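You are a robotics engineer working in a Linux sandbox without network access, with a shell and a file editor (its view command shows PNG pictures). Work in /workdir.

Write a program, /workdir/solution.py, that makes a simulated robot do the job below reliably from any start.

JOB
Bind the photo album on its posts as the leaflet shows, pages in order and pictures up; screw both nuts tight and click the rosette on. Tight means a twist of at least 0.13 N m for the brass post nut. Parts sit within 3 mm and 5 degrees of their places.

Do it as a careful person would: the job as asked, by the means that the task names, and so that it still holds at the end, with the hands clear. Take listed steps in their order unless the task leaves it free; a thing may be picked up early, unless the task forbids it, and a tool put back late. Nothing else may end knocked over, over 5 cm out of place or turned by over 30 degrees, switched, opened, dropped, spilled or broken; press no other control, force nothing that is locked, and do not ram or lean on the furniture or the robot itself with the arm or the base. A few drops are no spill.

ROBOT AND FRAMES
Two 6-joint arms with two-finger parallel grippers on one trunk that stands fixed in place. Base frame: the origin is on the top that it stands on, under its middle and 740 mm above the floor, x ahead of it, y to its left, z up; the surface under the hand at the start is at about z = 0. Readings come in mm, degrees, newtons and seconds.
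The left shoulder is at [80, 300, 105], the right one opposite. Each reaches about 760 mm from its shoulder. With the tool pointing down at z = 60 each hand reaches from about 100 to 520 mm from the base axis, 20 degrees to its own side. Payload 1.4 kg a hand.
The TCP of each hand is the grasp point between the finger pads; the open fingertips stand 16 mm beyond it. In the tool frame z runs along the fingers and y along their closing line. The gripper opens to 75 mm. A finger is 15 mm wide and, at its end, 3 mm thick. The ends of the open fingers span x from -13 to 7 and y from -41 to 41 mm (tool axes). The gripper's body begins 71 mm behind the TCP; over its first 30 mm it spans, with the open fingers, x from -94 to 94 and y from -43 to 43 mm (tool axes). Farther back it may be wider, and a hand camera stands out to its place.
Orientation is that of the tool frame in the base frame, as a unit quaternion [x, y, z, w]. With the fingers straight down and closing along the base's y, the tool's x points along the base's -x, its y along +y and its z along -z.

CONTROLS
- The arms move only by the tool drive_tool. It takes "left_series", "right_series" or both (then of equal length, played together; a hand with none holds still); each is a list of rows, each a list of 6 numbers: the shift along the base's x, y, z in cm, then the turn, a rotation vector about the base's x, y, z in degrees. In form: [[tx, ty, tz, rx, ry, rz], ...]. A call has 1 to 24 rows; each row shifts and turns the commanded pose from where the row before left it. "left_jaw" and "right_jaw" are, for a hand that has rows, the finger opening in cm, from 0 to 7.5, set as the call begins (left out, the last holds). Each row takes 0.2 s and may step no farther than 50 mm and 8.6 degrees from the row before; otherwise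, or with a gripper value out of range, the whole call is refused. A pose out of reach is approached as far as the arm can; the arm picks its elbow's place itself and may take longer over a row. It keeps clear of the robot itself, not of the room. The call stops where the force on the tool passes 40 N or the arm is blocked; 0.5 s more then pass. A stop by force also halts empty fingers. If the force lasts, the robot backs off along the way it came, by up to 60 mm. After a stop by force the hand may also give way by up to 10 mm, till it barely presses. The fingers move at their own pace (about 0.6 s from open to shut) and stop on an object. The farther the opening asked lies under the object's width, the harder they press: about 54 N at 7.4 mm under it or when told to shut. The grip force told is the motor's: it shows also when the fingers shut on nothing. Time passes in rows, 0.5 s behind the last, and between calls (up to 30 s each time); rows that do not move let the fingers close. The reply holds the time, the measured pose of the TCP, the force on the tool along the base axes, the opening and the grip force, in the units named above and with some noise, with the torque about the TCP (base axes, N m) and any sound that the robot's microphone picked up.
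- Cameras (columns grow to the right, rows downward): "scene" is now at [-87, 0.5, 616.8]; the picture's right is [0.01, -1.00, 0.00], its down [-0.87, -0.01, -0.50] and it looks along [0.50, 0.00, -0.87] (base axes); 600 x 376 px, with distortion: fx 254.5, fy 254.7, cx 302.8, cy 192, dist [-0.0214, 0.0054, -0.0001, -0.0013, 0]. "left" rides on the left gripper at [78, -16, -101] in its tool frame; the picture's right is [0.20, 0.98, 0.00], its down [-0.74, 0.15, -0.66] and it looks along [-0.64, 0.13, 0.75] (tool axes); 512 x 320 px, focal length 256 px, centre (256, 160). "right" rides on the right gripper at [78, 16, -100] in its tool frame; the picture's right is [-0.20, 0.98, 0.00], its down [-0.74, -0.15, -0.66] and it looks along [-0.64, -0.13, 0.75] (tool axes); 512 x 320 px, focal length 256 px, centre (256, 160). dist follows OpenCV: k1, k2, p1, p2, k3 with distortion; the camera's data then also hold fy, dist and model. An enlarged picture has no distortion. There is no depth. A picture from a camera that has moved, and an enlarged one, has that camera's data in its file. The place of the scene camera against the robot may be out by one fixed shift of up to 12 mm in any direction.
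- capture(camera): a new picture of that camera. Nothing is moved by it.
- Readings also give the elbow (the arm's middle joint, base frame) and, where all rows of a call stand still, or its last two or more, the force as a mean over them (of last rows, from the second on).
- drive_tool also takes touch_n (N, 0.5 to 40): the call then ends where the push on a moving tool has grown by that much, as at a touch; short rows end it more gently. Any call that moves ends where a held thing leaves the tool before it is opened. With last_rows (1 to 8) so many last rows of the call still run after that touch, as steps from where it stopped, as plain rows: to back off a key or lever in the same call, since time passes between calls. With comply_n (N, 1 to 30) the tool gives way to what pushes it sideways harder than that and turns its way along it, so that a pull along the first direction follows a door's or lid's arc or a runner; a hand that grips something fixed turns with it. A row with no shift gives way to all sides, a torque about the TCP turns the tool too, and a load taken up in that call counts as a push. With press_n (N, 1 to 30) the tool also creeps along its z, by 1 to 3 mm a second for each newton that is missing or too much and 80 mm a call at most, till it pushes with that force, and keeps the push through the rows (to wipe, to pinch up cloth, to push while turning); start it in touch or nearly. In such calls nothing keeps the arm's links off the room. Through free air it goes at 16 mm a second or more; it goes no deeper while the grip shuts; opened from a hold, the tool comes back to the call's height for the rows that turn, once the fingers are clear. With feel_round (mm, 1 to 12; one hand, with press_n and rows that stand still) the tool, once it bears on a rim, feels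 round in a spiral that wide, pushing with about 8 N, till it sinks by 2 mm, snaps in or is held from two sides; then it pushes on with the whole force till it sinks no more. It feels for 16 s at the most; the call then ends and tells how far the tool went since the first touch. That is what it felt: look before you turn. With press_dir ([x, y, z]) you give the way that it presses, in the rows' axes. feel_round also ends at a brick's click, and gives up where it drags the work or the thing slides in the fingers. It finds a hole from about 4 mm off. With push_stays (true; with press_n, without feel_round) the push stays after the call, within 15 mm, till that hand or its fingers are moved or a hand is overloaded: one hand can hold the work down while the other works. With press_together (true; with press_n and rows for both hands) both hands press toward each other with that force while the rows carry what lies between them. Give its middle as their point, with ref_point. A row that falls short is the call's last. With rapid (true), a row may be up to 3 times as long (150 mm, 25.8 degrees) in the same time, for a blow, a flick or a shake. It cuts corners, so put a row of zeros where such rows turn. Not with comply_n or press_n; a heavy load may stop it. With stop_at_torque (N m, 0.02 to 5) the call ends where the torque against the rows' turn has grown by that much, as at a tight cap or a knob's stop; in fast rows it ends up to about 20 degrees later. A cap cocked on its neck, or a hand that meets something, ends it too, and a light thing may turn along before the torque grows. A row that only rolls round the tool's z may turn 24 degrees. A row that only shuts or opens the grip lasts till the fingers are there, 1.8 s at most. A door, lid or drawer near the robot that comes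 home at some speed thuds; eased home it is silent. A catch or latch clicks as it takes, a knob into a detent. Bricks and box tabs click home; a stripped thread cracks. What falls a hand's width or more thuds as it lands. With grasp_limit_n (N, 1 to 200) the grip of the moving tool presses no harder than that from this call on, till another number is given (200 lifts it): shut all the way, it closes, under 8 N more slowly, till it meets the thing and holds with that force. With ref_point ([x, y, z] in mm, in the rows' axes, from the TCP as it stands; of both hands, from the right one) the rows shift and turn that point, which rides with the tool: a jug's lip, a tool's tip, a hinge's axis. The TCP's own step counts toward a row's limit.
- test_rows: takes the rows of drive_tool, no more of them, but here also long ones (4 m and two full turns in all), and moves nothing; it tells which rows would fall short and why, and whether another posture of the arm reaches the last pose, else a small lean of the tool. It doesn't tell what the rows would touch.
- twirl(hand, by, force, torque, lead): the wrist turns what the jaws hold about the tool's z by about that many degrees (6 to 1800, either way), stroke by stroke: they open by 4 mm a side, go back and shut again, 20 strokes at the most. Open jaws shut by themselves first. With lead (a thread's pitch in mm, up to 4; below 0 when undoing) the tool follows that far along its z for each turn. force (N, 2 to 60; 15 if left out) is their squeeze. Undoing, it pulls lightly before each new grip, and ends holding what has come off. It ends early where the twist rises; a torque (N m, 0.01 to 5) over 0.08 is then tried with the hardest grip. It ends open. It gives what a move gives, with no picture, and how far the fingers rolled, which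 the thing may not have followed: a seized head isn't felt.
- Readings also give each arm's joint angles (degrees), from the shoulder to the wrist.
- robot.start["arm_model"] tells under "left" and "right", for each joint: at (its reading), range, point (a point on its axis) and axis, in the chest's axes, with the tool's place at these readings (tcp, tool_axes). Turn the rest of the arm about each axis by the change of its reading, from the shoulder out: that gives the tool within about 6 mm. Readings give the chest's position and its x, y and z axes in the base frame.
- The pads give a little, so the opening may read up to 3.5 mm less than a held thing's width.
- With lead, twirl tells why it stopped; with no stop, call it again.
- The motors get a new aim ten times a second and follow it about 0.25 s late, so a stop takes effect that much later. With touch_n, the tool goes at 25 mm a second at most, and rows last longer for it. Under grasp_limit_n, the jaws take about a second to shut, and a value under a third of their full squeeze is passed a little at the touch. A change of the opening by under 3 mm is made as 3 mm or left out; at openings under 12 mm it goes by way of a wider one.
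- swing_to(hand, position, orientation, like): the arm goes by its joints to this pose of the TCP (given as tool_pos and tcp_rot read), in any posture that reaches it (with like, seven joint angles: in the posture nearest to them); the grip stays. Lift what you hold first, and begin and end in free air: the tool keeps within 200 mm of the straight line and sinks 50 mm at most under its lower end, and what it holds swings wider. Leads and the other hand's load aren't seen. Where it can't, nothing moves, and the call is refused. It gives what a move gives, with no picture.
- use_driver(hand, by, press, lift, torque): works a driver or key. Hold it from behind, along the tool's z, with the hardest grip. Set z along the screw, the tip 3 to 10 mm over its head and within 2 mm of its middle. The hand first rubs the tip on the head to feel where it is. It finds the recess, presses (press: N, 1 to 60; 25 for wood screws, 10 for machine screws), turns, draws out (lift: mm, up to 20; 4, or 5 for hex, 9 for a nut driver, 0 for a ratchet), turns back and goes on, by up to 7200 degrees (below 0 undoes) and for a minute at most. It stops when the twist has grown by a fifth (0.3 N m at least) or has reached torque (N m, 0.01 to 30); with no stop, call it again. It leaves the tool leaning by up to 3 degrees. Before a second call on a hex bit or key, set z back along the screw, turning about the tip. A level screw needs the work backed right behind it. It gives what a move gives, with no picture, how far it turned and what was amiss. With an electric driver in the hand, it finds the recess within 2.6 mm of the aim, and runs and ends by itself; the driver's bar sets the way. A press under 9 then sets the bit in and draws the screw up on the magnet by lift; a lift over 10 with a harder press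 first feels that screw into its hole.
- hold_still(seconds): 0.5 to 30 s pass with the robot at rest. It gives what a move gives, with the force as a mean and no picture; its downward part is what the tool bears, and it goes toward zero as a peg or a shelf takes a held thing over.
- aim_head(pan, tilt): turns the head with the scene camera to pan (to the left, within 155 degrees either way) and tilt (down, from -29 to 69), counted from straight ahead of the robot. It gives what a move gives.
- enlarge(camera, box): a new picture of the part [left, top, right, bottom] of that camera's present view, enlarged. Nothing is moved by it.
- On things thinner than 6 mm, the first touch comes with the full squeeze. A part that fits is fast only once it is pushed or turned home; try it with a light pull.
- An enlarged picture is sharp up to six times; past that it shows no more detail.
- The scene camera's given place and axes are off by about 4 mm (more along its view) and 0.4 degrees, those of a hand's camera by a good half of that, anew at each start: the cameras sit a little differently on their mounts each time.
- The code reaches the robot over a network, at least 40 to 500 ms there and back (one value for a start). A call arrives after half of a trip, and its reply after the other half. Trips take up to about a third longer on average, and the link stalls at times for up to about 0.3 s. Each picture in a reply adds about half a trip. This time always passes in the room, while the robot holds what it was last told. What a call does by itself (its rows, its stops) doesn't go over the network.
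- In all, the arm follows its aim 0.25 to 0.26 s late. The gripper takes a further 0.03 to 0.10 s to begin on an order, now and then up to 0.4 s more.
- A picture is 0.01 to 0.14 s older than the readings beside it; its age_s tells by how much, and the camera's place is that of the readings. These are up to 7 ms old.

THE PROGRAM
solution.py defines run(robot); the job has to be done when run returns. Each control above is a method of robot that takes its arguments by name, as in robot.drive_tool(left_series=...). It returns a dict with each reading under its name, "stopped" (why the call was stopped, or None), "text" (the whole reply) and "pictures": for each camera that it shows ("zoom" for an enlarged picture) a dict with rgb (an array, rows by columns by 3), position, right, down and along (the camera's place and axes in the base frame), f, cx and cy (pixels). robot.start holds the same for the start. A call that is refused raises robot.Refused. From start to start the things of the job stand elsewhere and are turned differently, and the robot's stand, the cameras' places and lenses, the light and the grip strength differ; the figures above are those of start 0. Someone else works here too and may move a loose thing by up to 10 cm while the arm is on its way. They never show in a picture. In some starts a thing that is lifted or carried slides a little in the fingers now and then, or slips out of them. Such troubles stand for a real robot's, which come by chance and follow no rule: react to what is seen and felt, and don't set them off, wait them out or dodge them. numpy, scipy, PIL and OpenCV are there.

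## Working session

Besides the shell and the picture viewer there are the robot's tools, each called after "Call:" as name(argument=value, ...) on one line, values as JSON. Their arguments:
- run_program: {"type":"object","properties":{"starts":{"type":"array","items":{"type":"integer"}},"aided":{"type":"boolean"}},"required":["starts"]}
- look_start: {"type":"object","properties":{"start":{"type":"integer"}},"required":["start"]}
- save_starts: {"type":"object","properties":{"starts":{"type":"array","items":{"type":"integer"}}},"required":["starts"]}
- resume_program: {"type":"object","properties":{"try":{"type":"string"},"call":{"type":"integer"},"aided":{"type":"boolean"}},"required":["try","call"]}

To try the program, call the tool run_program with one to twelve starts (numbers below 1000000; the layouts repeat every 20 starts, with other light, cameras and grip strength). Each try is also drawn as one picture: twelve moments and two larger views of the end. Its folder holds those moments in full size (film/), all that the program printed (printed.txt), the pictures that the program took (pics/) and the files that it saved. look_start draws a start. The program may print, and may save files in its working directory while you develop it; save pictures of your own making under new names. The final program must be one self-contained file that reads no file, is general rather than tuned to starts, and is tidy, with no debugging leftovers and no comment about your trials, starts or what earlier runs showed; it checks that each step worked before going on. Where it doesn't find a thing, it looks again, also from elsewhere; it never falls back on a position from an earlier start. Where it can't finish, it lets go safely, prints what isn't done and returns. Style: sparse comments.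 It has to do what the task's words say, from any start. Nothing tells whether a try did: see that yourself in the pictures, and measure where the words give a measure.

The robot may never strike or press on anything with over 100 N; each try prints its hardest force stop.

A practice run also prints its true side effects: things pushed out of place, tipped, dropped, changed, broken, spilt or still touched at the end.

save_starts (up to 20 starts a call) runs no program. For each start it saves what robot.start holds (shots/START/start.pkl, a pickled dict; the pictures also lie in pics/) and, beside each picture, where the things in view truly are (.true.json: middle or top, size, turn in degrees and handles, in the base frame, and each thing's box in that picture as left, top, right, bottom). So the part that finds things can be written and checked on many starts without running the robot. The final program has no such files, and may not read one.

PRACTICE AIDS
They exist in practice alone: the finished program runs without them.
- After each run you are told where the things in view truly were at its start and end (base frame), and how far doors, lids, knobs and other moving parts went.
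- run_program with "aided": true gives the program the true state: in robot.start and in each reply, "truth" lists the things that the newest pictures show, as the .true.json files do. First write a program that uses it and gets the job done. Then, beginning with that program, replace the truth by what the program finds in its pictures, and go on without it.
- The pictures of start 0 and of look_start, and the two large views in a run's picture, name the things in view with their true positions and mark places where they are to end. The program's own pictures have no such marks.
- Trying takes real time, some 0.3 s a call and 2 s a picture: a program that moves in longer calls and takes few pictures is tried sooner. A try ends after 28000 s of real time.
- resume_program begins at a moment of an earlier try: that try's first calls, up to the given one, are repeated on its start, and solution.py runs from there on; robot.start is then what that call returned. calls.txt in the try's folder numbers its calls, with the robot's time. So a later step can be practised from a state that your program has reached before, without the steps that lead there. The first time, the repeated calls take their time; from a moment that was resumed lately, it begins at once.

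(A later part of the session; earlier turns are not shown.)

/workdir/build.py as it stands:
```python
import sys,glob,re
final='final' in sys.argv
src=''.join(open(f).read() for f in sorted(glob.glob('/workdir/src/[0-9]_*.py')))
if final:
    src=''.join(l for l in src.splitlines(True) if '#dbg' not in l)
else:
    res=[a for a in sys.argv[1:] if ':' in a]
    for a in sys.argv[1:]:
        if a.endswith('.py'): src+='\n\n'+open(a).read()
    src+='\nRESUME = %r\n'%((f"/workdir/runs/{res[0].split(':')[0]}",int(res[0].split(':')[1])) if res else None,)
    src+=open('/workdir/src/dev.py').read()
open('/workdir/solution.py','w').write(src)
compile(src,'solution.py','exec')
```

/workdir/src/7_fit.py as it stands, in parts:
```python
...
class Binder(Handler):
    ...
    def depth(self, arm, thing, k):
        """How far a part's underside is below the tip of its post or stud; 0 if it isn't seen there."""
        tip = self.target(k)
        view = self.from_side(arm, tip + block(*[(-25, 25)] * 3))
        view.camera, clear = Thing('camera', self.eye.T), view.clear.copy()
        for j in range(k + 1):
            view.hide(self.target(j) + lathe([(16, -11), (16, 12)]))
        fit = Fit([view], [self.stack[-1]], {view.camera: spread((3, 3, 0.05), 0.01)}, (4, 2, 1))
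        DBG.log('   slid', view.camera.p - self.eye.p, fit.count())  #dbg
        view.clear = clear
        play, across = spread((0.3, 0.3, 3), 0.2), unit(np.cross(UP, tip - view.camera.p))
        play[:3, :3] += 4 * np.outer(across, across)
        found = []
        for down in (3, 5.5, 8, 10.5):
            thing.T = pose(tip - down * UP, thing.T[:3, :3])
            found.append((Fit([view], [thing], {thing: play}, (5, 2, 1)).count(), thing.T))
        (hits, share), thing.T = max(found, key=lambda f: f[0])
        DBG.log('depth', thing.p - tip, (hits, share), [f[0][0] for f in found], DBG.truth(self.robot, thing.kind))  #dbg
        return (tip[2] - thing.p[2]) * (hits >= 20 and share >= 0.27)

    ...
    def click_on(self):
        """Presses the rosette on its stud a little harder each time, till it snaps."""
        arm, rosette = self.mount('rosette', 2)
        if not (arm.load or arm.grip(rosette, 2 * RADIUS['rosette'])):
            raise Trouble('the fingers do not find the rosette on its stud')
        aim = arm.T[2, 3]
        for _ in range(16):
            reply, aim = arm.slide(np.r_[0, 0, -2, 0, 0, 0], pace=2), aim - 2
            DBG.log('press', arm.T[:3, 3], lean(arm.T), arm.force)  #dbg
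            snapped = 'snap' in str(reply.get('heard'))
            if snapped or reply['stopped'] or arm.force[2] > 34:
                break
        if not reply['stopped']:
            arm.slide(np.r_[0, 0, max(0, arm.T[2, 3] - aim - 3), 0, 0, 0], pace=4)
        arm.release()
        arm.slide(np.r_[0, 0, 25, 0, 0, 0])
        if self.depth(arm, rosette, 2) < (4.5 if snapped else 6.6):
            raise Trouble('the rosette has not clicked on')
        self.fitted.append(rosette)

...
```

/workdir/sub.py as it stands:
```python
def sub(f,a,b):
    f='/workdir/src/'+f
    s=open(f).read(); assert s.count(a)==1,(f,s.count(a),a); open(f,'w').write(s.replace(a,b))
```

```bash
cd /workdir; ls runs/052_start85; grep -hE "\] (posts|press|depth)" runs/052_start85/log.txt | cut -c1-130 | tail -40
```

```text
calls.txt
film
film.png
log.txt
pics
printed.txt
rec.pkl
solution.py
state0.pkl
state156.pkl
state18.pkl
state197.pkl
state22.pkl
state239.pkl
state294.pkl
state348.pkl
state36.pkl
state388.pkl
state432.pkl
state470.pkl
state49.pkl
state512.pkl
state561.pkl
state573.pkl
state681.pkl
state695.pkl
state793.pkl
state805.pkl
state99.pkl
[18 11s 23r] posts [350.55  88.44   9.  ] 0.14
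[66 86s 100r] posts [350.42  88.36   9.  ] 0.34 [(28, 0.97), (30, 0.97)] top [ 0.03  0.18  0.54 -0.03  0.88 -0.17] [(157, 0.82), (
[117 130s 150r] posts [349.72  88.32   9.  ] -0.15 [(24, 0.83), (32, 1.0)] top [-0.01  0.01  5.69  0.05  0.03  0.35] [(372, 0.95),
[170 174s 220r] posts [350.4   88.17   9.  ] -0.66 [(26, 0.9), (31, 0.97)] top [ 0.56  0.75  8.64 -0.03 -0.21  0.27] [(160, 0.82),
[209 210s 273r] posts [350.47  88.02   9.  ] -0.58 [(25, 0.86), (32, 1.0)] top [ 0.25  0.39 12.9   0.01 -0.05 -0.06] [(382, 0.97),
[255 251s 326r] posts [350.27  88.33   9.  ] -0.42 [(24, 0.83), (30, 0.97)] top [ 0.21  0.28 15.85 -0.02  0.18 -0.28] [(182, 0.92)
[309 294s 395r] posts [350.41  88.17   9.  ] -0.54 [(27, 0.93), (33, 1.0)] top [-0.44 -0.51 19.59  0.07 -0.11 -0.2 ] [(382, 0.97),
[364 340s 477r] posts [350.42  88.41   9.  ] -0.35 [(26, 0.9), (30, 0.97)] top [-0.35 -0.5  22.45  0.12  0.47 -0.09] [(115, 0.57),
[405 383s 529r] posts [350.19  88.5    9.  ] -0.39 [(27, 0.93), (31, 0.94)] top [-0.49  0.56 26.62 -0.03  0.02 -0.1 ] [(383, 0.96)
[449 423s 589r] posts [350.01  88.71   9.  ] -0.39 [(26, 0.9), (34, 1.0)] top [-0.46 -0.36 29.58 -0.09  0.22 -0.04] [(177, 0.89), 
[488 462s 643r] posts [350.36  88.76   9.  ] -0.21 [(25, 0.86), (33, 0.97)] top [ 0.41  0.42 33.59  0.01 -0.01 -0.25] [(349, 0.87)
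[525 495s 700r] posts [349.46  89.04   9.  ] 0.07 [(23, 0.79), (33, 0.97)] top [ 0.25 -0.18 36.64 -0.09 -0.45 -0.13] [(182, 0.9), 
[580 556s 827r] posts [349.32  88.94   9.  ] 0.13 [(27, 0.93), (33, 0.94)] top [-0.47 -0.09 40.52 -0.27 -0.77 -0.26] [(246, 0.69),
[614 598s 960r] depth [ 2.6  -1.14 -6.75] (61, 0.59) [19, 61, 61, 23] []
[629 630s 1049r] depth [ 3.08 -1.37 -8.12] (52, 0.62) [14, 52, 52, 24] []
[644 662s 1140r] depth [ 3.41 -1.5  -9.48] (68, 0.65) [18, 19, 68, 68] []
[681 726s 1302r] depth [  2.8   -1.21 -10.74] (91, 0.72) [14, 19, 91, 91] []
[702 759s 1330r] posts [349.83  88.49   9.  ] -0.02 [(15, 1.0), (15, 0.94)] top [ 0.08  0.6  40.77 -0.32 -0.45 -0.42] [(231, 0.72)
[735 802s 1415r] depth [ 1.84 -0.61 -6.48] (69, 0.65) [69, 68, 69, 25] []
[749 831s 1471r] depth [ 2.4  -0.8  -7.59] (67, 0.66) [17, 67, 67, 37] []
[763 861s 1530r] depth [ 2.83 -0.95 -8.76] (73, 0.7) [19, 73, 73, 73] []
[793 913s 1650r] depth [  2.8   -0.93 -10.16] (71, 0.68) [9, 17, 71, 71] []
[812 941s 1680r] posts [349.83  88.49   9.  ] -0.02 [(0, 0.0), (0, 0.0)] top [ 0.39  0.31 40.42 -0.42 -0.39 -0.3 ] [(209, 0.72), (
[829 951s 1702r] press [341.98  90.61  75.35] 179.58 [ 2.4 -2.6  4.8]
[830 952s 1706r] press [342.27  90.91  74.98] 179.48 [ 1.7 -2.7  8.1]
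[831 954s 1711r] press [342.44  91.7   74.31] 179.16 [ 1.4 -2.8 10.9]
[832 955s 1716r] press [342.41  92.12  73.74] 179.06 [ 1.2 -3.3 13.5]
[833 956s 1722r] press [341.99  92.38  71.97] 179.06 [ 0.5 -1.7 13.1]
[837 960s 1738r] depth [-0.13  0.02 -6.68] (52, 0.68) [52, 52, 52, 52] []
```

```bash
cd /workdir; python3 - <<'E'
from sub import sub
sub('7_fit.py','(4.5 if snapped else 6.6)','(4.5 if snapped else 6.1)')
sub('7_fit.py','''"""How far a part's underside is below the tip of its post or stud; 0 if it isn't seen there."""''','''"""How far a part's underside is below the tip of its post or stud, gauged by the cover; 0 if it isn't there."""''')
E
python3 build.py; cp -r src /tmp/src_bak6; df -h /workdir /tmp | cat; du -sh runs
```

```text
Filesystem      Size  Used Avail Use% Mounted on
/dev/vda        252G   28G   54G  34% /
/dev/vda        252G   28G   54G  34% /
24G	runs
```

Call:
run_program(starts=[100,103,106,108,109,111,112,113,114,115,116,119])

```text
start 100: the program ran to its end; ended at 1582 s after 1028 calls; force stops 0; side effects: none; picture: runs/053_start100/film.png
truly, at the start (base frame, mm): blue album page middle [341.0, 282.0, 23.0], turned -90.0 degrees; brown spacer strip middle [255.0, -108.0, 21.0], turned -90.0 degrees; yellow album page middle [515.0, -108.0, 23.0], turned -90.0 degrees; brown spacer strip middle [305.0, -108.0, 21.0], turned -90.0 degrees; pink album page middle [515.0, 282.0, 23.0], turned -90.0 degrees; brown spacer strip middle [355.0, -108.0, 21.0], turned -90.0 degrees; green album page middle [254.0, 282.0, 23.0], turned -90.0 degrees; brown spacer strip middle [455.0, 87.0, 21.0], turned -90.0 degrees; orange album page middle [428.0, -108.0, 23.0], turned -90.0 degrees; brown spacer strip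 middle [505.0, 87.0, 21.0], turned -90.0 degrees; teal front cover middle [428.0, 282.0, 24.0], turned -90.0 degrees; brass post nut middle [187.0, 244.0, 10.0], turned -90.0 degrees; brass post nut middle [143.0, 143.0, 7.0], turned 139.0 degrees; red rosette stud middle [239.0, 66.0, 15.0], turned -153.0 degrees; letter e block middle [418.0, -282.0, 21.0], turned -93.0 degrees; heart block middle [344.0, -282.0, 21.0], turned -89.0 degrees
truly, at the end (base frame, mm): blue album page middle [351.0, 88.0, 17.0], turned -90.0 degrees; yellow album page middle [351.0, 87.0, 24.0], turned -91.0 degrees; pink album page middle [351.0, 88.0, 31.0], turned -90.0 degrees; green album page middle [351.0, 88.0, 38.0], turned -90.0 degrees; brown spacer strip middle [371.0, 88.0, 40.0], turned -90.0 degrees; orange album page middle [351.0, 88.0, 45.0], turned -90.0 degrees; brown spacer strip middle [371.0, 88.0, 47.0], turned -90.0 degrees; teal front cover middle [350.0, 88.0, 54.0], turned -90.0 degrees; brass post nut middle [371.0, 138.0, 61.0], turned -21.0 degrees; brass post nut middle [370.0, 38.0, 61.0], turned 28.0 degrees; red rosette stud middle [343.0, 88.0, 60.0], turned -108.0 degrees; red ribbon spool middle [254.0, 439.0, 32.0], turned 0.0 degrees; letter o block middle [270.0, -357.0, 21.0], turned -96.0 degrees; letter t block middle [344.0, -357.0, 21.0], turned -87.0 degrees; letter k block middle [270.0, -282.0, 21.0], turned -85.0 degrees; pink ribbon spool middle [254.0, 495.0, 32.0], turned 0.0 degrees
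 1565s 2530r]    slid [-0.84 -0.37 -0.  ] (223, 0.95)
[1021 1565s 2530r] depth [-1.12  0.28 -5.75] (48, 0.63) [48, 48, 48, 48] []
The album is bound.
 real 2538s

start 103: the program ran to its end; ended at 1049 s after 947 calls; force stops 1, the hardest at 40 N; side effects: none; picture: runs/053_start103/film.png
truly, at the start (base frame, mm): blue album page middle [341.0, 282.0, 23.0], turned -90.0 degrees; brown spacer strip middle [255.0, -108.0, 21.0], turned -90.0 degrees; yellow album page middle [515.0, -108.0, 23.0], turned -90.0 degrees; brown spacer strip middle [305.0, -108.0, 21.0], turned -90.0 degrees; pink album page middle [515.0, 282.0, 23.0], turned -90.0 degrees; brown spacer strip middle [355.0, -108.0, 21.0], turned -90.0 degrees; green album page middle [254.0, 282.0, 23.0], turned -90.0 degrees; brown spacer strip middle [455.0, 87.0, 21.0], turned -90.0 degrees; orange album page middle [428.0, -108.0, 23.0], turned -90.0 degrees; brown spacer strip middle [505.0, 87.0, 21.0], turned -90.0 degrees; teal front cover middle [428.0, 282.0, 24.0], turned -90.0 degrees; brass post nut middle [217.0, 35.0, 16.0], turned -146.0 degrees; brass post nut middle [218.0, -8.0, 16.0], turned 121.0 degrees; red rosette stud middle [132.0, 161.0, 6.0], turned 73.0 degrees; letter e block middle [418.0, -282.0, 21.0], turned -93.0 degrees; heart block middle [344.0, -282.0, 21.0], turned -89.0 degrees
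truly, at the end (base frame, mm): blue album page middle [351.0, 88.0, 17.0], turned -90.0 degrees; yellow album page middle [351.0, 87.0, 24.0], turned -90.0 degrees; pink album page middle [351.0, 88.0, 31.0], turned -90.0 degrees; green album page middle [351.0, 88.0, 38.0], turned -90.0 degrees; brown spacer strip middle [371.0, 88.0, 40.0], turned -90.0 degrees; orange album page middle [350.0, 89.0, 45.0], turned -90.0 degrees; brown spacer strip middle [370.0, 88.0, 47.0], turned -91.0 degrees; teal front cover middle [351.0, 88.0, 54.0], turned -90.0 degrees; brass post nut middle [371.0, 138.0, 61.0], turned 11.0 degrees; brass post nut middle [370.0, 38.0, 61.0], turned 120.0 degrees; red rosette stud middle [343.0, 88.0, 60.0], turned 10.0 degrees; letter o block middle [270.0, -357.0, 21.0], turned -96.0 degrees; red ribbon spool middle [254.0, 439.0, 32.0], turned 0.0 degrees; letter t block middle [344.0, -357.0, 21.0], turned -87.0 degrees; letter k block middle [270.0, -282.0, 21.0], turned -85.0 degrees; pink ribbon spool middle [254.0, 495.0, 32.0], turned 0.0 degrees
0 1035s 1879r]    slid [-0.08  0.93  0.02] (195, 0.84)
[940 1035s 1879r] depth [-1.09  0.31 -5.98] (49, 0.63) [48, 48, 48, 49] []
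The album is bound.
 real 1887s

start 106: the program ran to its end; ended at 1102 s after 953 calls; force stops 0; side effects: none; picture: runs/053_start106/film.png
truly, at the start (base frame, mm): blue album page middle [341.0, 382.0, 23.0], turned -90.0 degrees; brown spacer strip middle [255.0, -8.0, 21.0], turned -90.0 degrees; yellow album page middle [515.0, -8.0, 23.0], turned -90.0 degrees; brown spacer strip middle [305.0, -8.0, 21.0], turned -90.0 degrees; pink album page middle [515.0, 382.0, 23.0], turned -90.0 degrees; brown spacer strip middle [355.0, -8.0, 21.0], turned -90.0 degrees; green album page middle [254.0, 382.0, 23.0], turned -90.0 degrees; brown spacer strip middle [455.0, 187.0, 21.0], turned -90.0 degrees; orange album page middle [428.0, -8.0, 23.0], turned -90.0 degrees; brown spacer strip middle [505.0, 187.0, 21.0], turned -90.0 degrees; teal front cover middle [428.0, 382.0, 24.0], turned -90.0 degrees; brass post nut middle [91.0, 82.0, 7.0], turned 12.0 degrees; brass post nut middle [239.0, 256.0, 16.0], turned 104.0 degrees; red rosette stud middle [175.0, 58.0, 6.0], turned 102.0 degrees; letter w block middle [418.0, -257.0, 21.0], turned -91.0 degrees; letter t block middle [344.0, -257.0, 21.0], turned -87.0 degrees
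truly, at the end (base frame, mm): blue album page middle [350.0, 188.0, 17.0], turned -90.0 degrees; yellow album page middle [351.0, 189.0, 24.0], turned -90.0 degrees; pink album page middle [350.0, 189.0, 31.0], turned -90.0 degrees; green album page middle [350.0, 189.0, 38.0], turned -90.0 degrees; brown spacer strip middle [371.0, 189.0, 40.0], turned -90.0 degrees; orange album page middle [351.0, 189.0, 45.0], turned -90.0 degrees; brown spacer strip middle [371.0, 188.0, 47.0], turned -90.0 degrees; teal front cover middle [350.0, 188.0, 54.0], turned -90.0 degrees; brass post nut middle [371.0, 138.0, 61.0], turned -81.0 degrees; brass post nut middle [371.0, 238.0, 61.0], turned 32.0 degrees; red rosette stud middle [343.0, 188.0, 60.0], turned 165.0 degrees; iron chase middle [350.0, -417.0, 17.0], turned -90.0 degrees; letter o block middle [270.0, -257.0, 21.0], turned -96.0 degrees; green project board middle [380.0, -417.0, 9.0], turned -90.0 degrees; letter t block middle [344.0, -257.0, 21.0], turned -87.0 degrees; red ribbon spool middle [254.0, 539.0, 32.0], turned 0.0 degrees
[945 1087s 1989r]    slid [0.18 0.65 0.02] (220, 0.92)
[945 1087s 1989r] depth [-0.92  0.23 -5.87] (48, 0.63) [48, 48, 48, 48] []
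The album is bound.
 real 1996s

start 108: the program ran to its end; ended at 1176 s after 919 calls; force stops 0; side effects: none; picture: runs/053_start108/film.png
truly, at the start (base frame, mm): blue album page middle [291.0, 332.0, 23.0], turned -90.0 degrees; brown spacer strip middle [205.0, -58.0, 21.0], turned -90.0 degrees; yellow album page middle [465.0, -58.0, 23.0], turned -90.0 degrees; brown spacer strip middle [255.0, -58.0, 21.0], turned -90.0 degrees; pink album page middle [465.0, 332.0, 23.0], turned -90.0 degrees; brown spacer strip middle [305.0, -58.0, 21.0], turned -90.0 degrees; green album page middle [204.0, 332.0, 23.0], turned -90.0 degrees; brown spacer strip middle [405.0, 137.0, 21.0], turned -90.0 degrees; orange album page middle [378.0, -58.0, 23.0], turned -90.0 degrees; brown spacer strip middle [455.0, 137.0, 21.0], turned -90.0 degrees; teal front cover middle [378.0, 332.0, 24.0], turned -90.0 degrees; brass post nut middle [235.0, 187.0, 16.0], turned 126.0 degrees; brass post nut middle [98.0, 20.0, 7.0], turned 13.0 degrees; red rosette stud middle [151.0, 46.0, 15.0], turned -76.0 degrees; letter w block middle [368.0, -307.0, 21.0], turned -91.0 degrees; letter n block middle [442.0, -307.0, 21.0], turned -95.0 degrees
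truly, at the end (base frame, mm): blue album page middle [299.0, 138.0, 17.0], turned -91.0 degrees; yellow album page middle [300.0, 137.0, 24.0], turned -91.0 degrees; pink album page middle [300.0, 138.0, 31.0], turned -91.0 degrees; green album page middle [299.0, 138.0, 38.0], turned -90.0 degrees; brown spacer strip middle [319.0, 138.0, 40.0], turned -90.0 degrees; orange album page middle [299.0, 138.0, 45.0], turned -90.0 degrees; brown spacer strip middle [319.0, 137.0, 47.0], turned -90.0 degrees; teal front cover middle [300.0, 137.0, 54.0], turned -90.0 degrees; brass post nut middle [320.0, 187.0, 61.0], turned 84.0 degrees; brass post nut middle [319.0, 87.0, 61.0], turned -154.0 degrees; red rosette stud middle [292.0, 137.0, 60.0], turned -133.0 degrees; letter t block middle [294.0, -307.0, 21.0], turned -87.0 degrees; letter o block middle [220.0, -307.0, 21.0], turned -96.0 degrees; iron chase middle [300.0, -467.0, 17.0], turned -90.0 degrees; letter w block middle [368.0, -307.0, 21.0], turned -91.0 degrees; red ribbon spool middle [204.0, 489.0, 32.0], turned 0.0 degrees
2 1162s 2124r]    slid [-0.09 -0.07  0.01] (158, 0.67)
[912 1162s 2124r] depth [-1.14  0.29 -5.85] (49, 0.64) [48, 49, 48, 48] []
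The album is bound.
 real 2133s

start 109: the program ran to its end; ended at 1211 s after 879 calls; force stops 0; side effects: none; picture: runs/053_start109/film.png
truly, at the start (base frame, mm): blue album page middle [291.0, 332.0, 23.0], turned -90.0 degrees; brown spacer strip middle [205.0, -58.0, 21.0], turned -90.0 degrees; yellow album page middle [465.0, -58.0, 23.0], turned -90.0 degrees; brown spacer strip middle [255.0, -58.0, 21.0], turned -90.0 degrees; pink album page middle [465.0, 332.0, 23.0], turned -90.0 degrees; brown spacer strip middle [305.0, -58.0, 21.0], turned -90.0 degrees; green album page middle [204.0, 332.0, 23.0], turned -90.0 degrees; brown spacer strip middle [405.0, 137.0, 21.0], turned -90.0 degrees; orange album page middle [378.0, -58.0, 23.0], turned -90.0 degrees; brown spacer strip middle [455.0, 137.0, 21.0], turned -90.0 degrees; teal front cover middle [378.0, 332.0, 24.0], turned -90.0 degrees; brass post nut middle [162.0, 134.0, 16.0], turned 23.0 degrees; brass post nut middle [231.0, 200.0, 16.0], turned -19.0 degrees; red rosette stud middle [365.0, 198.0, 15.0], turned 31.0 degrees; letter w block middle [368.0, -307.0, 21.0], turned -91.0 degrees; letter n block middle [442.0, -307.0, 21.0], turned -95.0 degrees
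truly, at the end (base frame, mm): blue album page middle [300.0, 137.0, 17.0], turned -91.0 degrees; yellow album page middle [300.0, 137.0, 24.0], turned -91.0 degrees; pink album page middle [300.0, 137.0, 31.0], turned -91.0 degrees; green album page middle [300.0, 138.0, 38.0], turned -90.0 degrees; brown spacer strip middle [320.0, 138.0, 40.0], turned -90.0 degrees; orange album page middle [300.0, 138.0, 45.0], turned -90.0 degrees; brown spacer strip middle [320.0, 138.0, 47.0], turned -91.0 degrees; teal front cover middle [300.0, 139.0, 54.0], turned -91.0 degrees; brass post nut middle [320.0, 88.0, 61.0], turned -143.0 degrees; brass post nut middle [320.0, 188.0, 61.0], turned -94.0 degrees; red rosette stud middle [292.0, 139.0, 60.0], turned -77.0 degrees; letter t block middle [294.0, -307.0, 21.0], turned -87.0 degrees; letter o block middle [220.0, -307.0, 21.0], turned -96.0 degrees; iron chase middle [300.0, -467.0, 17.0], turned -90.0 degrees; letter w block middle [368.0, -307.0, 21.0], turned -91.0 degrees; red ribbon spool middle [204.0, 489.0, 32.0], turned 0.0 degrees
2 1196s 2159r]    slid [-0.48 -0.28  0.  ] (204, 0.89)
[872 1196s 2159r] depth [-1.03  0.26 -5.77] (47, 0.63) [47, 47, 47, 47] []
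The album is bound.
 real 2168s

start 111: the program ran to its end; ended at 1163 s after 1005 calls; force stops 0; side effects: none; picture: runs/053_start111/film.png
truly, at the start (base frame, mm): blue album page middle [341.0, 282.0, 23.0], turned -90.0 degrees; brown spacer strip middle [255.0, -108.0, 21.0], turned -90.0 degrees; yellow album page middle [515.0, -108.0, 23.0], turned -90.0 degrees; brown spacer strip middle [305.0, -108.0, 21.0], turned -90.0 degrees; pink album page middle [515.0, 282.0, 23.0], turned -90.0 degrees; brown spacer strip middle [355.0, -108.0, 21.0], turned -90.0 degrees; green album page middle [254.0, 282.0, 23.0], turned -90.0 degrees; brown spacer strip middle [455.0, 87.0, 21.0], turned -90.0 degrees; orange album page middle [428.0, -108.0, 23.0], turned -90.0 degrees; brown spacer strip middle [505.0, 87.0, 21.0], turned -90.0 degrees; teal front cover middle [428.0, 282.0, 24.0], turned -90.0 degrees; brass post nut middle [187.0, -126.0, 10.0], turned 91.0 degrees; brass post nut middle [277.0, 97.0, 16.0], turned -40.0 degrees; red rosette stud middle [410.0, 146.0, 15.0], turned -8.0 degrees; letter e block middle [418.0, -282.0, 21.0], turned -93.0 degrees; heart block middle [344.0, -282.0, 21.0], turned -89.0 degrees
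truly, at the end (base frame, mm): blue album page middle [350.0, 88.0, 17.0], turned -90.0 degrees; yellow album page middle [349.0, 89.0, 24.0], turned -90.0 degrees; pink album page middle [349.0, 88.0, 31.0], turned -90.0 degrees; green album page middle [349.0, 88.0, 38.0], turned -90.0 degrees; brown spacer strip middle [369.0, 88.0, 40.0], turned -90.0 degrees; orange album page middle [349.0, 89.0, 45.0], turned -90.0 degrees; brown spacer strip middle [369.0, 88.0, 47.0], turned -90.0 degrees; teal front cover middle [350.0, 88.0, 54.0], turned -90.0 degrees; brass post nut middle [370.0, 138.0, 61.0], turned -133.0 degrees; brass post nut middle [370.0, 38.0, 61.0], turned -49.0 degrees; red rosette stud middle [342.0, 88.0, 60.0], turned -139.0 degrees; letter o block middle [270.0, -357.0, 21.0], turned -96.0 degrees; red ribbon spool middle [254.0, 439.0, 32.0], turned 0.0 degrees; letter t block middle [344.0, -357.0, 21.0], turned -87.0 degrees; letter k block middle [270.0, -282.0, 21.0], turned -85.0 degrees; yellow ribbon spool middle [171.0, 439.0, 32.0], turned 0.0 degrees
98 1149s 2003r]    slid [-0.21  1.63  0.02] (208, 0.9)
[998 1149s 2003r] depth [-1.03  0.27 -6.14] (49, 0.64) [49, 49, 49, 49] []
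The album is bound.
 real 2011s

start 112: the program ran to its end; ended at 1533 s after 1159 calls; force stops 0; side effects: none; picture: runs/053_start112/film.png
truly, at the start (base frame, mm): blue album page middle [341.0, 282.0, 23.0], turned -90.0 degrees; brown spacer strip middle [255.0, -108.0, 21.0], turned -90.0 degrees; yellow album page middle [515.0, -108.0, 23.0], turned -90.0 degrees; brown spacer strip middle [305.0, -108.0, 21.0], turned -90.0 degrees; pink album page middle [515.0, 282.0, 23.0], turned -90.0 degrees; brown spacer strip middle [355.0, -108.0, 21.0], turned -90.0 degrees; green album page middle [254.0, 282.0, 23.0], turned -90.0 degrees; brown spacer strip middle [455.0, 87.0, 21.0], turned -90.0 degrees; orange album page middle [428.0, -108.0, 23.0], turned -90.0 degrees; brown spacer strip middle [505.0, 87.0, 21.0], turned -90.0 degrees; teal front cover middle [428.0, 282.0, 24.0], turned -90.0 degrees; brass post nut middle [206.0, -13.0, 16.0], turned 26.0 degrees; brass post nut middle [204.0, -148.0, 16.0], turned -167.0 degrees; red rosette stud middle [192.0, 183.0, 12.0], turned -130.0 degrees; letter e block middle [418.0, -282.0, 21.0], turned -93.0 degrees; heart block middle [344.0, -282.0, 21.0], turned -89.0 degrees
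truly, at the end (base frame, mm): blue album page middle [351.0, 88.0, 17.0], turned -90.0 degrees; brown spacer strip middle [370.0, 89.0, 19.0], turned -90.0 degrees; yellow album page middle [351.0, 88.0, 24.0], turned -90.0 degrees; pink album page middle [351.0, 88.0, 31.0], turned -90.0 degrees; green album page middle [351.0, 88.0, 38.0], turned -90.0 degrees; brown spacer strip middle [371.0, 89.0, 40.0], turned -90.0 degrees; orange album page middle [351.0, 88.0, 45.0], turned -90.0 degrees; brown spacer strip middle [371.0, 89.0, 47.0], turned -90.0 degrees; teal front cover middle [351.0, 89.0, 54.0], turned -90.0 degrees; brass post nut middle [371.0, 138.0, 61.0], turned -175.0 degrees; brass post nut middle [370.0, 38.0, 61.0], turned 16.0 degrees; red rosette stud middle [345.0, 95.0, 64.0], turned 152.0 degrees; letter o block middle [270.0, -357.0, 21.0], turned -96.0 degrees; red ribbon spool middle [254.0, 439.0, 32.0], turned 0.0 degrees; letter t block middle [344.0, -357.0, 21.0], turned -87.0 degrees; letter k block middle [270.0, -282.0, 21.0], turned -85.0 degrees
solution.py", line 1513, in search
    raise Trouble(f'no {kind} is to be seen')
<run_path>.Trouble: no rosette is to be seen

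Not done: the rosette.
 real 2214s

start 113: the program ran to its end; ended at 1453 s after 937 calls; force stops 0; side effects: none; picture: runs/053_start113/film.png
truly, at the start (base frame, mm): blue album page middle [341.0, 282.0, 23.0], turned -90.0 degrees; brown spacer strip middle [255.0, -108.0, 21.0], turned -90.0 degrees; yellow album page middle [515.0, -108.0, 23.0], turned -90.0 degrees; brown spacer strip middle [305.0, -108.0, 21.0], turned -90.0 degrees; pink album page middle [515.0, 282.0, 23.0], turned -90.0 degrees; brown spacer strip middle [355.0, -108.0, 21.0], turned -90.0 degrees; green album page middle [254.0, 282.0, 23.0], turned -90.0 degrees; brown spacer strip middle [455.0, 87.0, 21.0], turned -90.0 degrees; orange album page middle [428.0, -108.0, 23.0], turned -90.0 degrees; brown spacer strip middle [505.0, 87.0, 21.0], turned -90.0 degrees; teal front cover middle [428.0, 282.0, 24.0], turned -90.0 degrees; brass post nut middle [272.0, 76.0, 16.0], turned 33.0 degrees; brass post nut middle [177.0, 243.0, 7.0], turned -30.0 degrees; red rosette stud middle [75.0, -105.0, 6.0], turned 173.0 degrees; letter e block middle [418.0, -282.0, 21.0], turned -93.0 degrees; heart block middle [344.0, -282.0, 21.0], turned -89.0 degrees
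truly, at the end (base frame, mm): blue album page middle [350.0, 87.0, 17.0], turned -90.0 degrees; yellow album page middle [350.0, 87.0, 24.0], turned -90.0 degrees; pink album page middle [350.0, 88.0, 31.0], turned -90.0 degrees; green album page middle [350.0, 87.0, 38.0], turned -90.0 degrees; brown spacer strip middle [370.0, 88.0, 40.0], turned -90.0 degrees; orange album page middle [350.0, 88.0, 45.0], turned -90.0 degrees; brown spacer strip middle [370.0, 88.0, 47.0], turned -90.0 degrees; teal front cover middle [350.0, 88.0, 54.0], turned -90.0 degrees; brass post nut middle [371.0, 138.0, 61.0], turned 36.0 degrees; brass post nut middle [370.0, 38.0, 61.0], turned 169.0 degrees; red rosette stud middle [342.0, 88.0, 60.0], turned 44.0 degrees; red ribbon spool middle [254.0, 439.0, 32.0], turned 0.0 degrees; letter o block middle [270.0, -357.0, 21.0], turned -96.0 degrees; letter t block middle [344.0, -357.0, 21.0], turned -87.0 degrees; letter k block middle [270.0, -282.0, 21.0], turned -85.0 degrees; pink ribbon spool middle [254.0, 495.0, 32.0], turned 0.0 degrees
0 1436s 2458r]    slid [-0.21  0.36  0.02] (222, 0.95)
[930 1436s 2458r] depth [-1.11  0.29 -5.88] (47, 0.61) [47, 47, 47, 47] []
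The album is bound.
 real 2466s

start 114: the program ran to its end; ended at 1991 s after 1588 calls; force stops 1, the hardest at 44 N; side effects: none; picture: runs/053_start114/film.png
truly, at the start (base frame, mm): blue album page middle [341.0, 332.0, 23.0], turned -90.0 degrees; brown spacer strip middle [255.0, -58.0, 21.0], turned -90.0 degrees; yellow album page middle [515.0, -58.0, 23.0], turned -90.0 degrees; brown spacer strip middle [305.0, -58.0, 21.0], turned -90.0 degrees; pink album page middle [515.0, 332.0, 23.0], turned -90.0 degrees; brown spacer strip middle [355.0, -58.0, 21.0], turned -90.0 degrees; green album page middle [254.0, 332.0, 23.0], turned -90.0 degrees; brown spacer strip middle [455.0, 137.0, 21.0], turned -90.0 degrees; orange album page middle [428.0, -58.0, 23.0], turned -90.0 degrees; brown spacer strip middle [505.0, 137.0, 21.0], turned -90.0 degrees; teal front cover middle [428.0, 332.0, 24.0], turned -90.0 degrees; brass post nut middle [168.0, 292.0, 7.0], turned 41.0 degrees; brass post nut middle [250.0, 234.0, 16.0], turned -1.0 degrees; red rosette stud middle [115.0, 108.0, 6.0], turned 70.0 degrees; letter w block middle [418.0, -307.0, 21.0], turned -91.0 degrees; letter t block middle [344.0, -307.0, 21.0], turned -87.0 degrees
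truly, at the end (base frame, mm): blue album page middle [351.0, 137.0, 17.0], turned -90.0 degrees; brown spacer strip middle [370.0, 137.0, 19.0], turned -90.0 degrees; yellow album page middle [350.0, 137.0, 24.0], turned -90.0 degrees; brown spacer strip middle [371.0, 137.0, 26.0], turned -90.0 degrees; pink album page middle [350.0, 138.0, 31.0], turned -90.0 degrees; brown spacer strip middle [370.0, 138.0, 33.0], turned -90.0 degrees; green album page middle [350.0, 138.0, 38.0], turned -90.0 degrees; brown spacer strip middle [371.0, 138.0, 40.0], turned -90.0 degrees; orange album page middle [350.0, 138.0, 45.0], turned -90.0 degrees; brown spacer strip middle [370.0, 138.0, 47.0], turned -90.0 degrees; teal front cover middle [350.0, 138.0, 54.0], turned -90.0 degrees; brass post nut middle [370.0, 88.0, 61.0], turned -45.0 degrees; brass post nut middle [370.0, 188.0, 61.0], turned -159.0 degrees; red rosette stud middle [342.0, 138.0, 60.0], turned 100.0 degrees; letter o block middle [270.0, -307.0, 21.0], turned -96.0 degrees; letter t block middle [344.0, -307.0, 21.0], turned -87.0 degrees
581 1976s 2816r]    slid [0.12 0.28 0.02] (224, 0.95)
[1581 1976s 2816r] depth [-1.03  0.28 -5.86] (47, 0.63) [47, 47, 46, 46] []
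The album is bound.
 real 2823s

start 115: the program ran to its end; ended at 1023 s after 923 calls; force stops 0; side effects: none; picture: runs/053_start115/film.png
truly, at the start (base frame, mm): blue album page middle [341.0, 282.0, 23.0], turned -90.0 degrees; brown spacer strip middle [255.0, -108.0, 21.0], turned -90.0 degrees; yellow album page middle [515.0, -108.0, 23.0], turned -90.0 degrees; brown spacer strip middle [305.0, -108.0, 21.0], turned -90.0 degrees; pink album page middle [515.0, 282.0, 23.0], turned -90.0 degrees; brown spacer strip middle [355.0, -108.0, 21.0], turned -90.0 degrees; green album page middle [254.0, 282.0, 23.0], turned -90.0 degrees; brown spacer strip middle [455.0, 87.0, 21.0], turned -90.0 degrees; orange album page middle [428.0, -108.0, 23.0], turned -90.0 degrees; brown spacer strip middle [505.0, 87.0, 21.0], turned -90.0 degrees; teal front cover middle [428.0, 282.0, 24.0], turned -90.0 degrees; brass post nut middle [286.0, 99.0, 16.0], turned -144.0 degrees; brass post nut middle [175.0, 113.0, 7.0], turned 140.0 degrees; red rosette stud middle [85.0, -94.0, 6.0], turned 11.0 degrees; letter e block middle [418.0, -282.0, 21.0], turned -93.0 degrees; heart block middle [344.0, -282.0, 21.0], turned -89.0 degrees
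truly, at the end (base frame, mm): blue album page middle [350.0, 88.0, 17.0], turned -91.0 degrees; yellow album page middle [350.0, 88.0, 24.0], turned -91.0 degrees; pink album page middle [349.0, 89.0, 31.0], turned -91.0 degrees; green album page middle [350.0, 89.0, 38.0], turned -91.0 degrees; brown spacer strip middle [370.0, 88.0, 40.0], turned -91.0 degrees; orange album page middle [350.0, 88.0, 45.0], turned -91.0 degrees; brown spacer strip middle [370.0, 88.0, 47.0], turned -91.0 degrees; teal front cover middle [350.0, 88.0, 54.0], turned -91.0 degrees; brass post nut middle [370.0, 138.0, 61.0], turned -157.0 degrees; brass post nut middle [370.0, 38.0, 61.0], turned 1.0 degrees; red rosette stud middle [342.0, 88.0, 60.0], turned -106.0 degrees; letter o block middle [270.0, -357.0, 21.0], turned -96.0 degrees; red ribbon spool middle [254.0, 439.0, 32.0], turned 0.0 degrees; letter t block middle [344.0, -357.0, 21.0], turned -87.0 degrees; letter k block middle [270.0, -282.0, 21.0], turned -85.0 degrees; pink ribbon spool middle [254.0, 495.0, 32.0], turned 0.0 degrees
6 1010s 1705r]    slid [-0.2   0.59  0.02] (150, 0.68)
[916 1010s 1706r] depth [-0.94  0.23 -5.81] (47, 0.62) [47, 47, 47, 47] []
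The album is bound.
 real 1714s

start 116: the program ran to its end; ended at 1099 s after 971 calls; force stops 0; side effects: none; picture: runs/053_start116/film.png
truly, at the start (base frame, mm): blue album page middle [341.0, 282.0, 23.0], turned -90.0 degrees; brown spacer strip middle [255.0, -108.0, 21.0], turned -90.0 degrees; yellow album page middle [515.0, -108.0, 23.0], turned -90.0 degrees; brown spacer strip middle [305.0, -108.0, 21.0], turned -90.0 degrees; pink album page middle [515.0, 282.0, 23.0], turned -90.0 degrees; brown spacer strip middle [355.0, -108.0, 21.0], turned -90.0 degrees; green album page middle [254.0, 282.0, 23.0], turned -90.0 degrees; brown spacer strip middle [455.0, 87.0, 21.0], turned -90.0 degrees; orange album page middle [428.0, -108.0, 23.0], turned -90.0 degrees; brown spacer strip middle [505.0, 87.0, 21.0], turned -90.0 degrees; teal front cover middle [428.0, 282.0, 24.0], turned -90.0 degrees; brass post nut middle [405.0, 99.0, 16.0], turned 71.0 degrees; brass post nut middle [201.0, 14.0, 16.0], turned 161.0 degrees; red rosette stud middle [82.0, 62.0, 6.0], turned -62.0 degrees; letter e block middle [418.0, -282.0, 21.0], turned -93.0 degrees; heart block middle [344.0, -282.0, 21.0], turned -89.0 degrees
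truly, at the end (base frame, mm): blue album page middle [351.0, 88.0, 17.0], turned -91.0 degrees; yellow album page middle [350.0, 88.0, 24.0], turned -90.0 degrees; pink album page middle [351.0, 88.0, 31.0], turned -90.0 degrees; green album page middle [350.0, 88.0, 38.0], turned -90.0 degrees; brown spacer strip middle [371.0, 87.0, 40.0], turned -91.0 degrees; orange album page middle [350.0, 88.0, 45.0], turned -90.0 degrees; brown spacer strip middle [371.0, 88.0, 47.0], turned -91.0 degrees; teal front cover middle [351.0, 88.0, 54.0], turned -91.0 degrees; brass post nut middle [371.0, 138.0, 61.0], turned -125.0 degrees; brass post nut middle [370.0, 38.0, 61.0], turned 175.0 degrees; red rosette stud middle [343.0, 89.0, 60.0], turned -104.0 degrees; letter o block middle [270.0, -357.0, 21.0], turned -96.0 degrees; red ribbon spool middle [254.0, 439.0, 32.0], turned 0.0 degrees; letter t block middle [344.0, -357.0, 21.0], turned -87.0 degrees; letter k block middle [270.0, -282.0, 21.0], turned -85.0 degrees; pink ribbon spool middle [254.0, 495.0, 32.0], turned 0.0 degrees
[964 1086s 1719r]    slid [0.04 1.11 0.02] (191, 0.84)
[964 1086s 1719r] depth [-1.1   0.29 -5.94] (49, 0.64) [49, 48, 48, 48] []
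The album is bound.
 real 1728s

start 119: the program ran to its end; ended at 1251 s after 899 calls; force stops 0; side effects: none; picture: runs/053_start119/film.png
truly, at the start (base frame, mm): blue album page middle [291.0, 332.0, 23.0], turned -90.0 degrees; brown spacer strip middle [205.0, -58.0, 21.0], turned -90.0 degrees; yellow album page middle [465.0, -58.0, 23.0], turned -90.0 degrees; brown spacer strip middle [255.0, -58.0, 21.0], turned -90.0 degrees; pink album page middle [465.0, 332.0, 23.0], turned -90.0 degrees; brown spacer strip middle [305.0, -58.0, 21.0], turned -90.0 degrees; green album page middle [204.0, 332.0, 23.0], turned -90.0 degrees; brown spacer strip middle [405.0, 137.0, 21.0], turned -90.0 degrees; orange album page middle [378.0, -58.0, 23.0], turned -90.0 degrees; brown spacer strip middle [455.0, 137.0, 21.0], turned -90.0 degrees; teal front cover middle [378.0, 332.0, 24.0], turned -90.0 degrees; brass post nut middle [244.0, 171.0, 16.0], turned -116.0 degrees; brass post nut middle [490.0, 120.0, 16.0], turned 123.0 degrees; red rosette stud middle [158.0, -92.0, 15.0], turned -63.0 degrees; letter w block middle [368.0, -307.0, 21.0], turned -91.0 degrees; letter n block middle [442.0, -307.0, 21.0], turned -95.0 degrees
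truly, at the end (base frame, mm): blue album page middle [300.0, 137.0, 17.0], turned -90.0 degrees; yellow album page middle [299.0, 138.0, 24.0], turned -90.0 degrees; pink album page middle [300.0, 138.0, 31.0], turned -90.0 degrees; green album page middle [300.0, 138.0, 38.0], turned -90.0 degrees; brown spacer strip middle [320.0, 138.0, 40.0], turned -90.0 degrees; orange album page middle [300.0, 138.0, 45.0], turned -90.0 degrees; brown spacer strip middle [320.0, 139.0, 47.0], turned -90.0 degrees; teal front cover middle [299.0, 138.0, 54.0], turned -90.0 degrees; brass post nut middle [320.0, 88.0, 61.0], turned -123.0 degrees; brass post nut middle [320.0, 188.0, 61.0], turned 85.0 degrees; red rosette stud middle [291.0, 138.0, 60.0], turned 16.0 degrees; letter t block middle [294.0, -307.0, 21.0], turned -87.0 degrees; letter o block middle [220.0, -307.0, 21.0], turned -96.0 degrees; iron chase middle [300.0, -467.0, 17.0], turned -90.0 degrees; letter w block middle [368.0, -307.0, 21.0], turned -91.0 degrees; red ribbon spool middle [204.0, 489.0, 32.0], turned 0.0 degrees
2 1236s 2407r]    slid [-0.5   0.64  0.01] (216, 0.91)
[892 1236s 2407r] depth [-1.11  0.3  -5.94] (49, 0.64) [49, 47, 48, 46] []
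The album is bound.
 real 2415s
```

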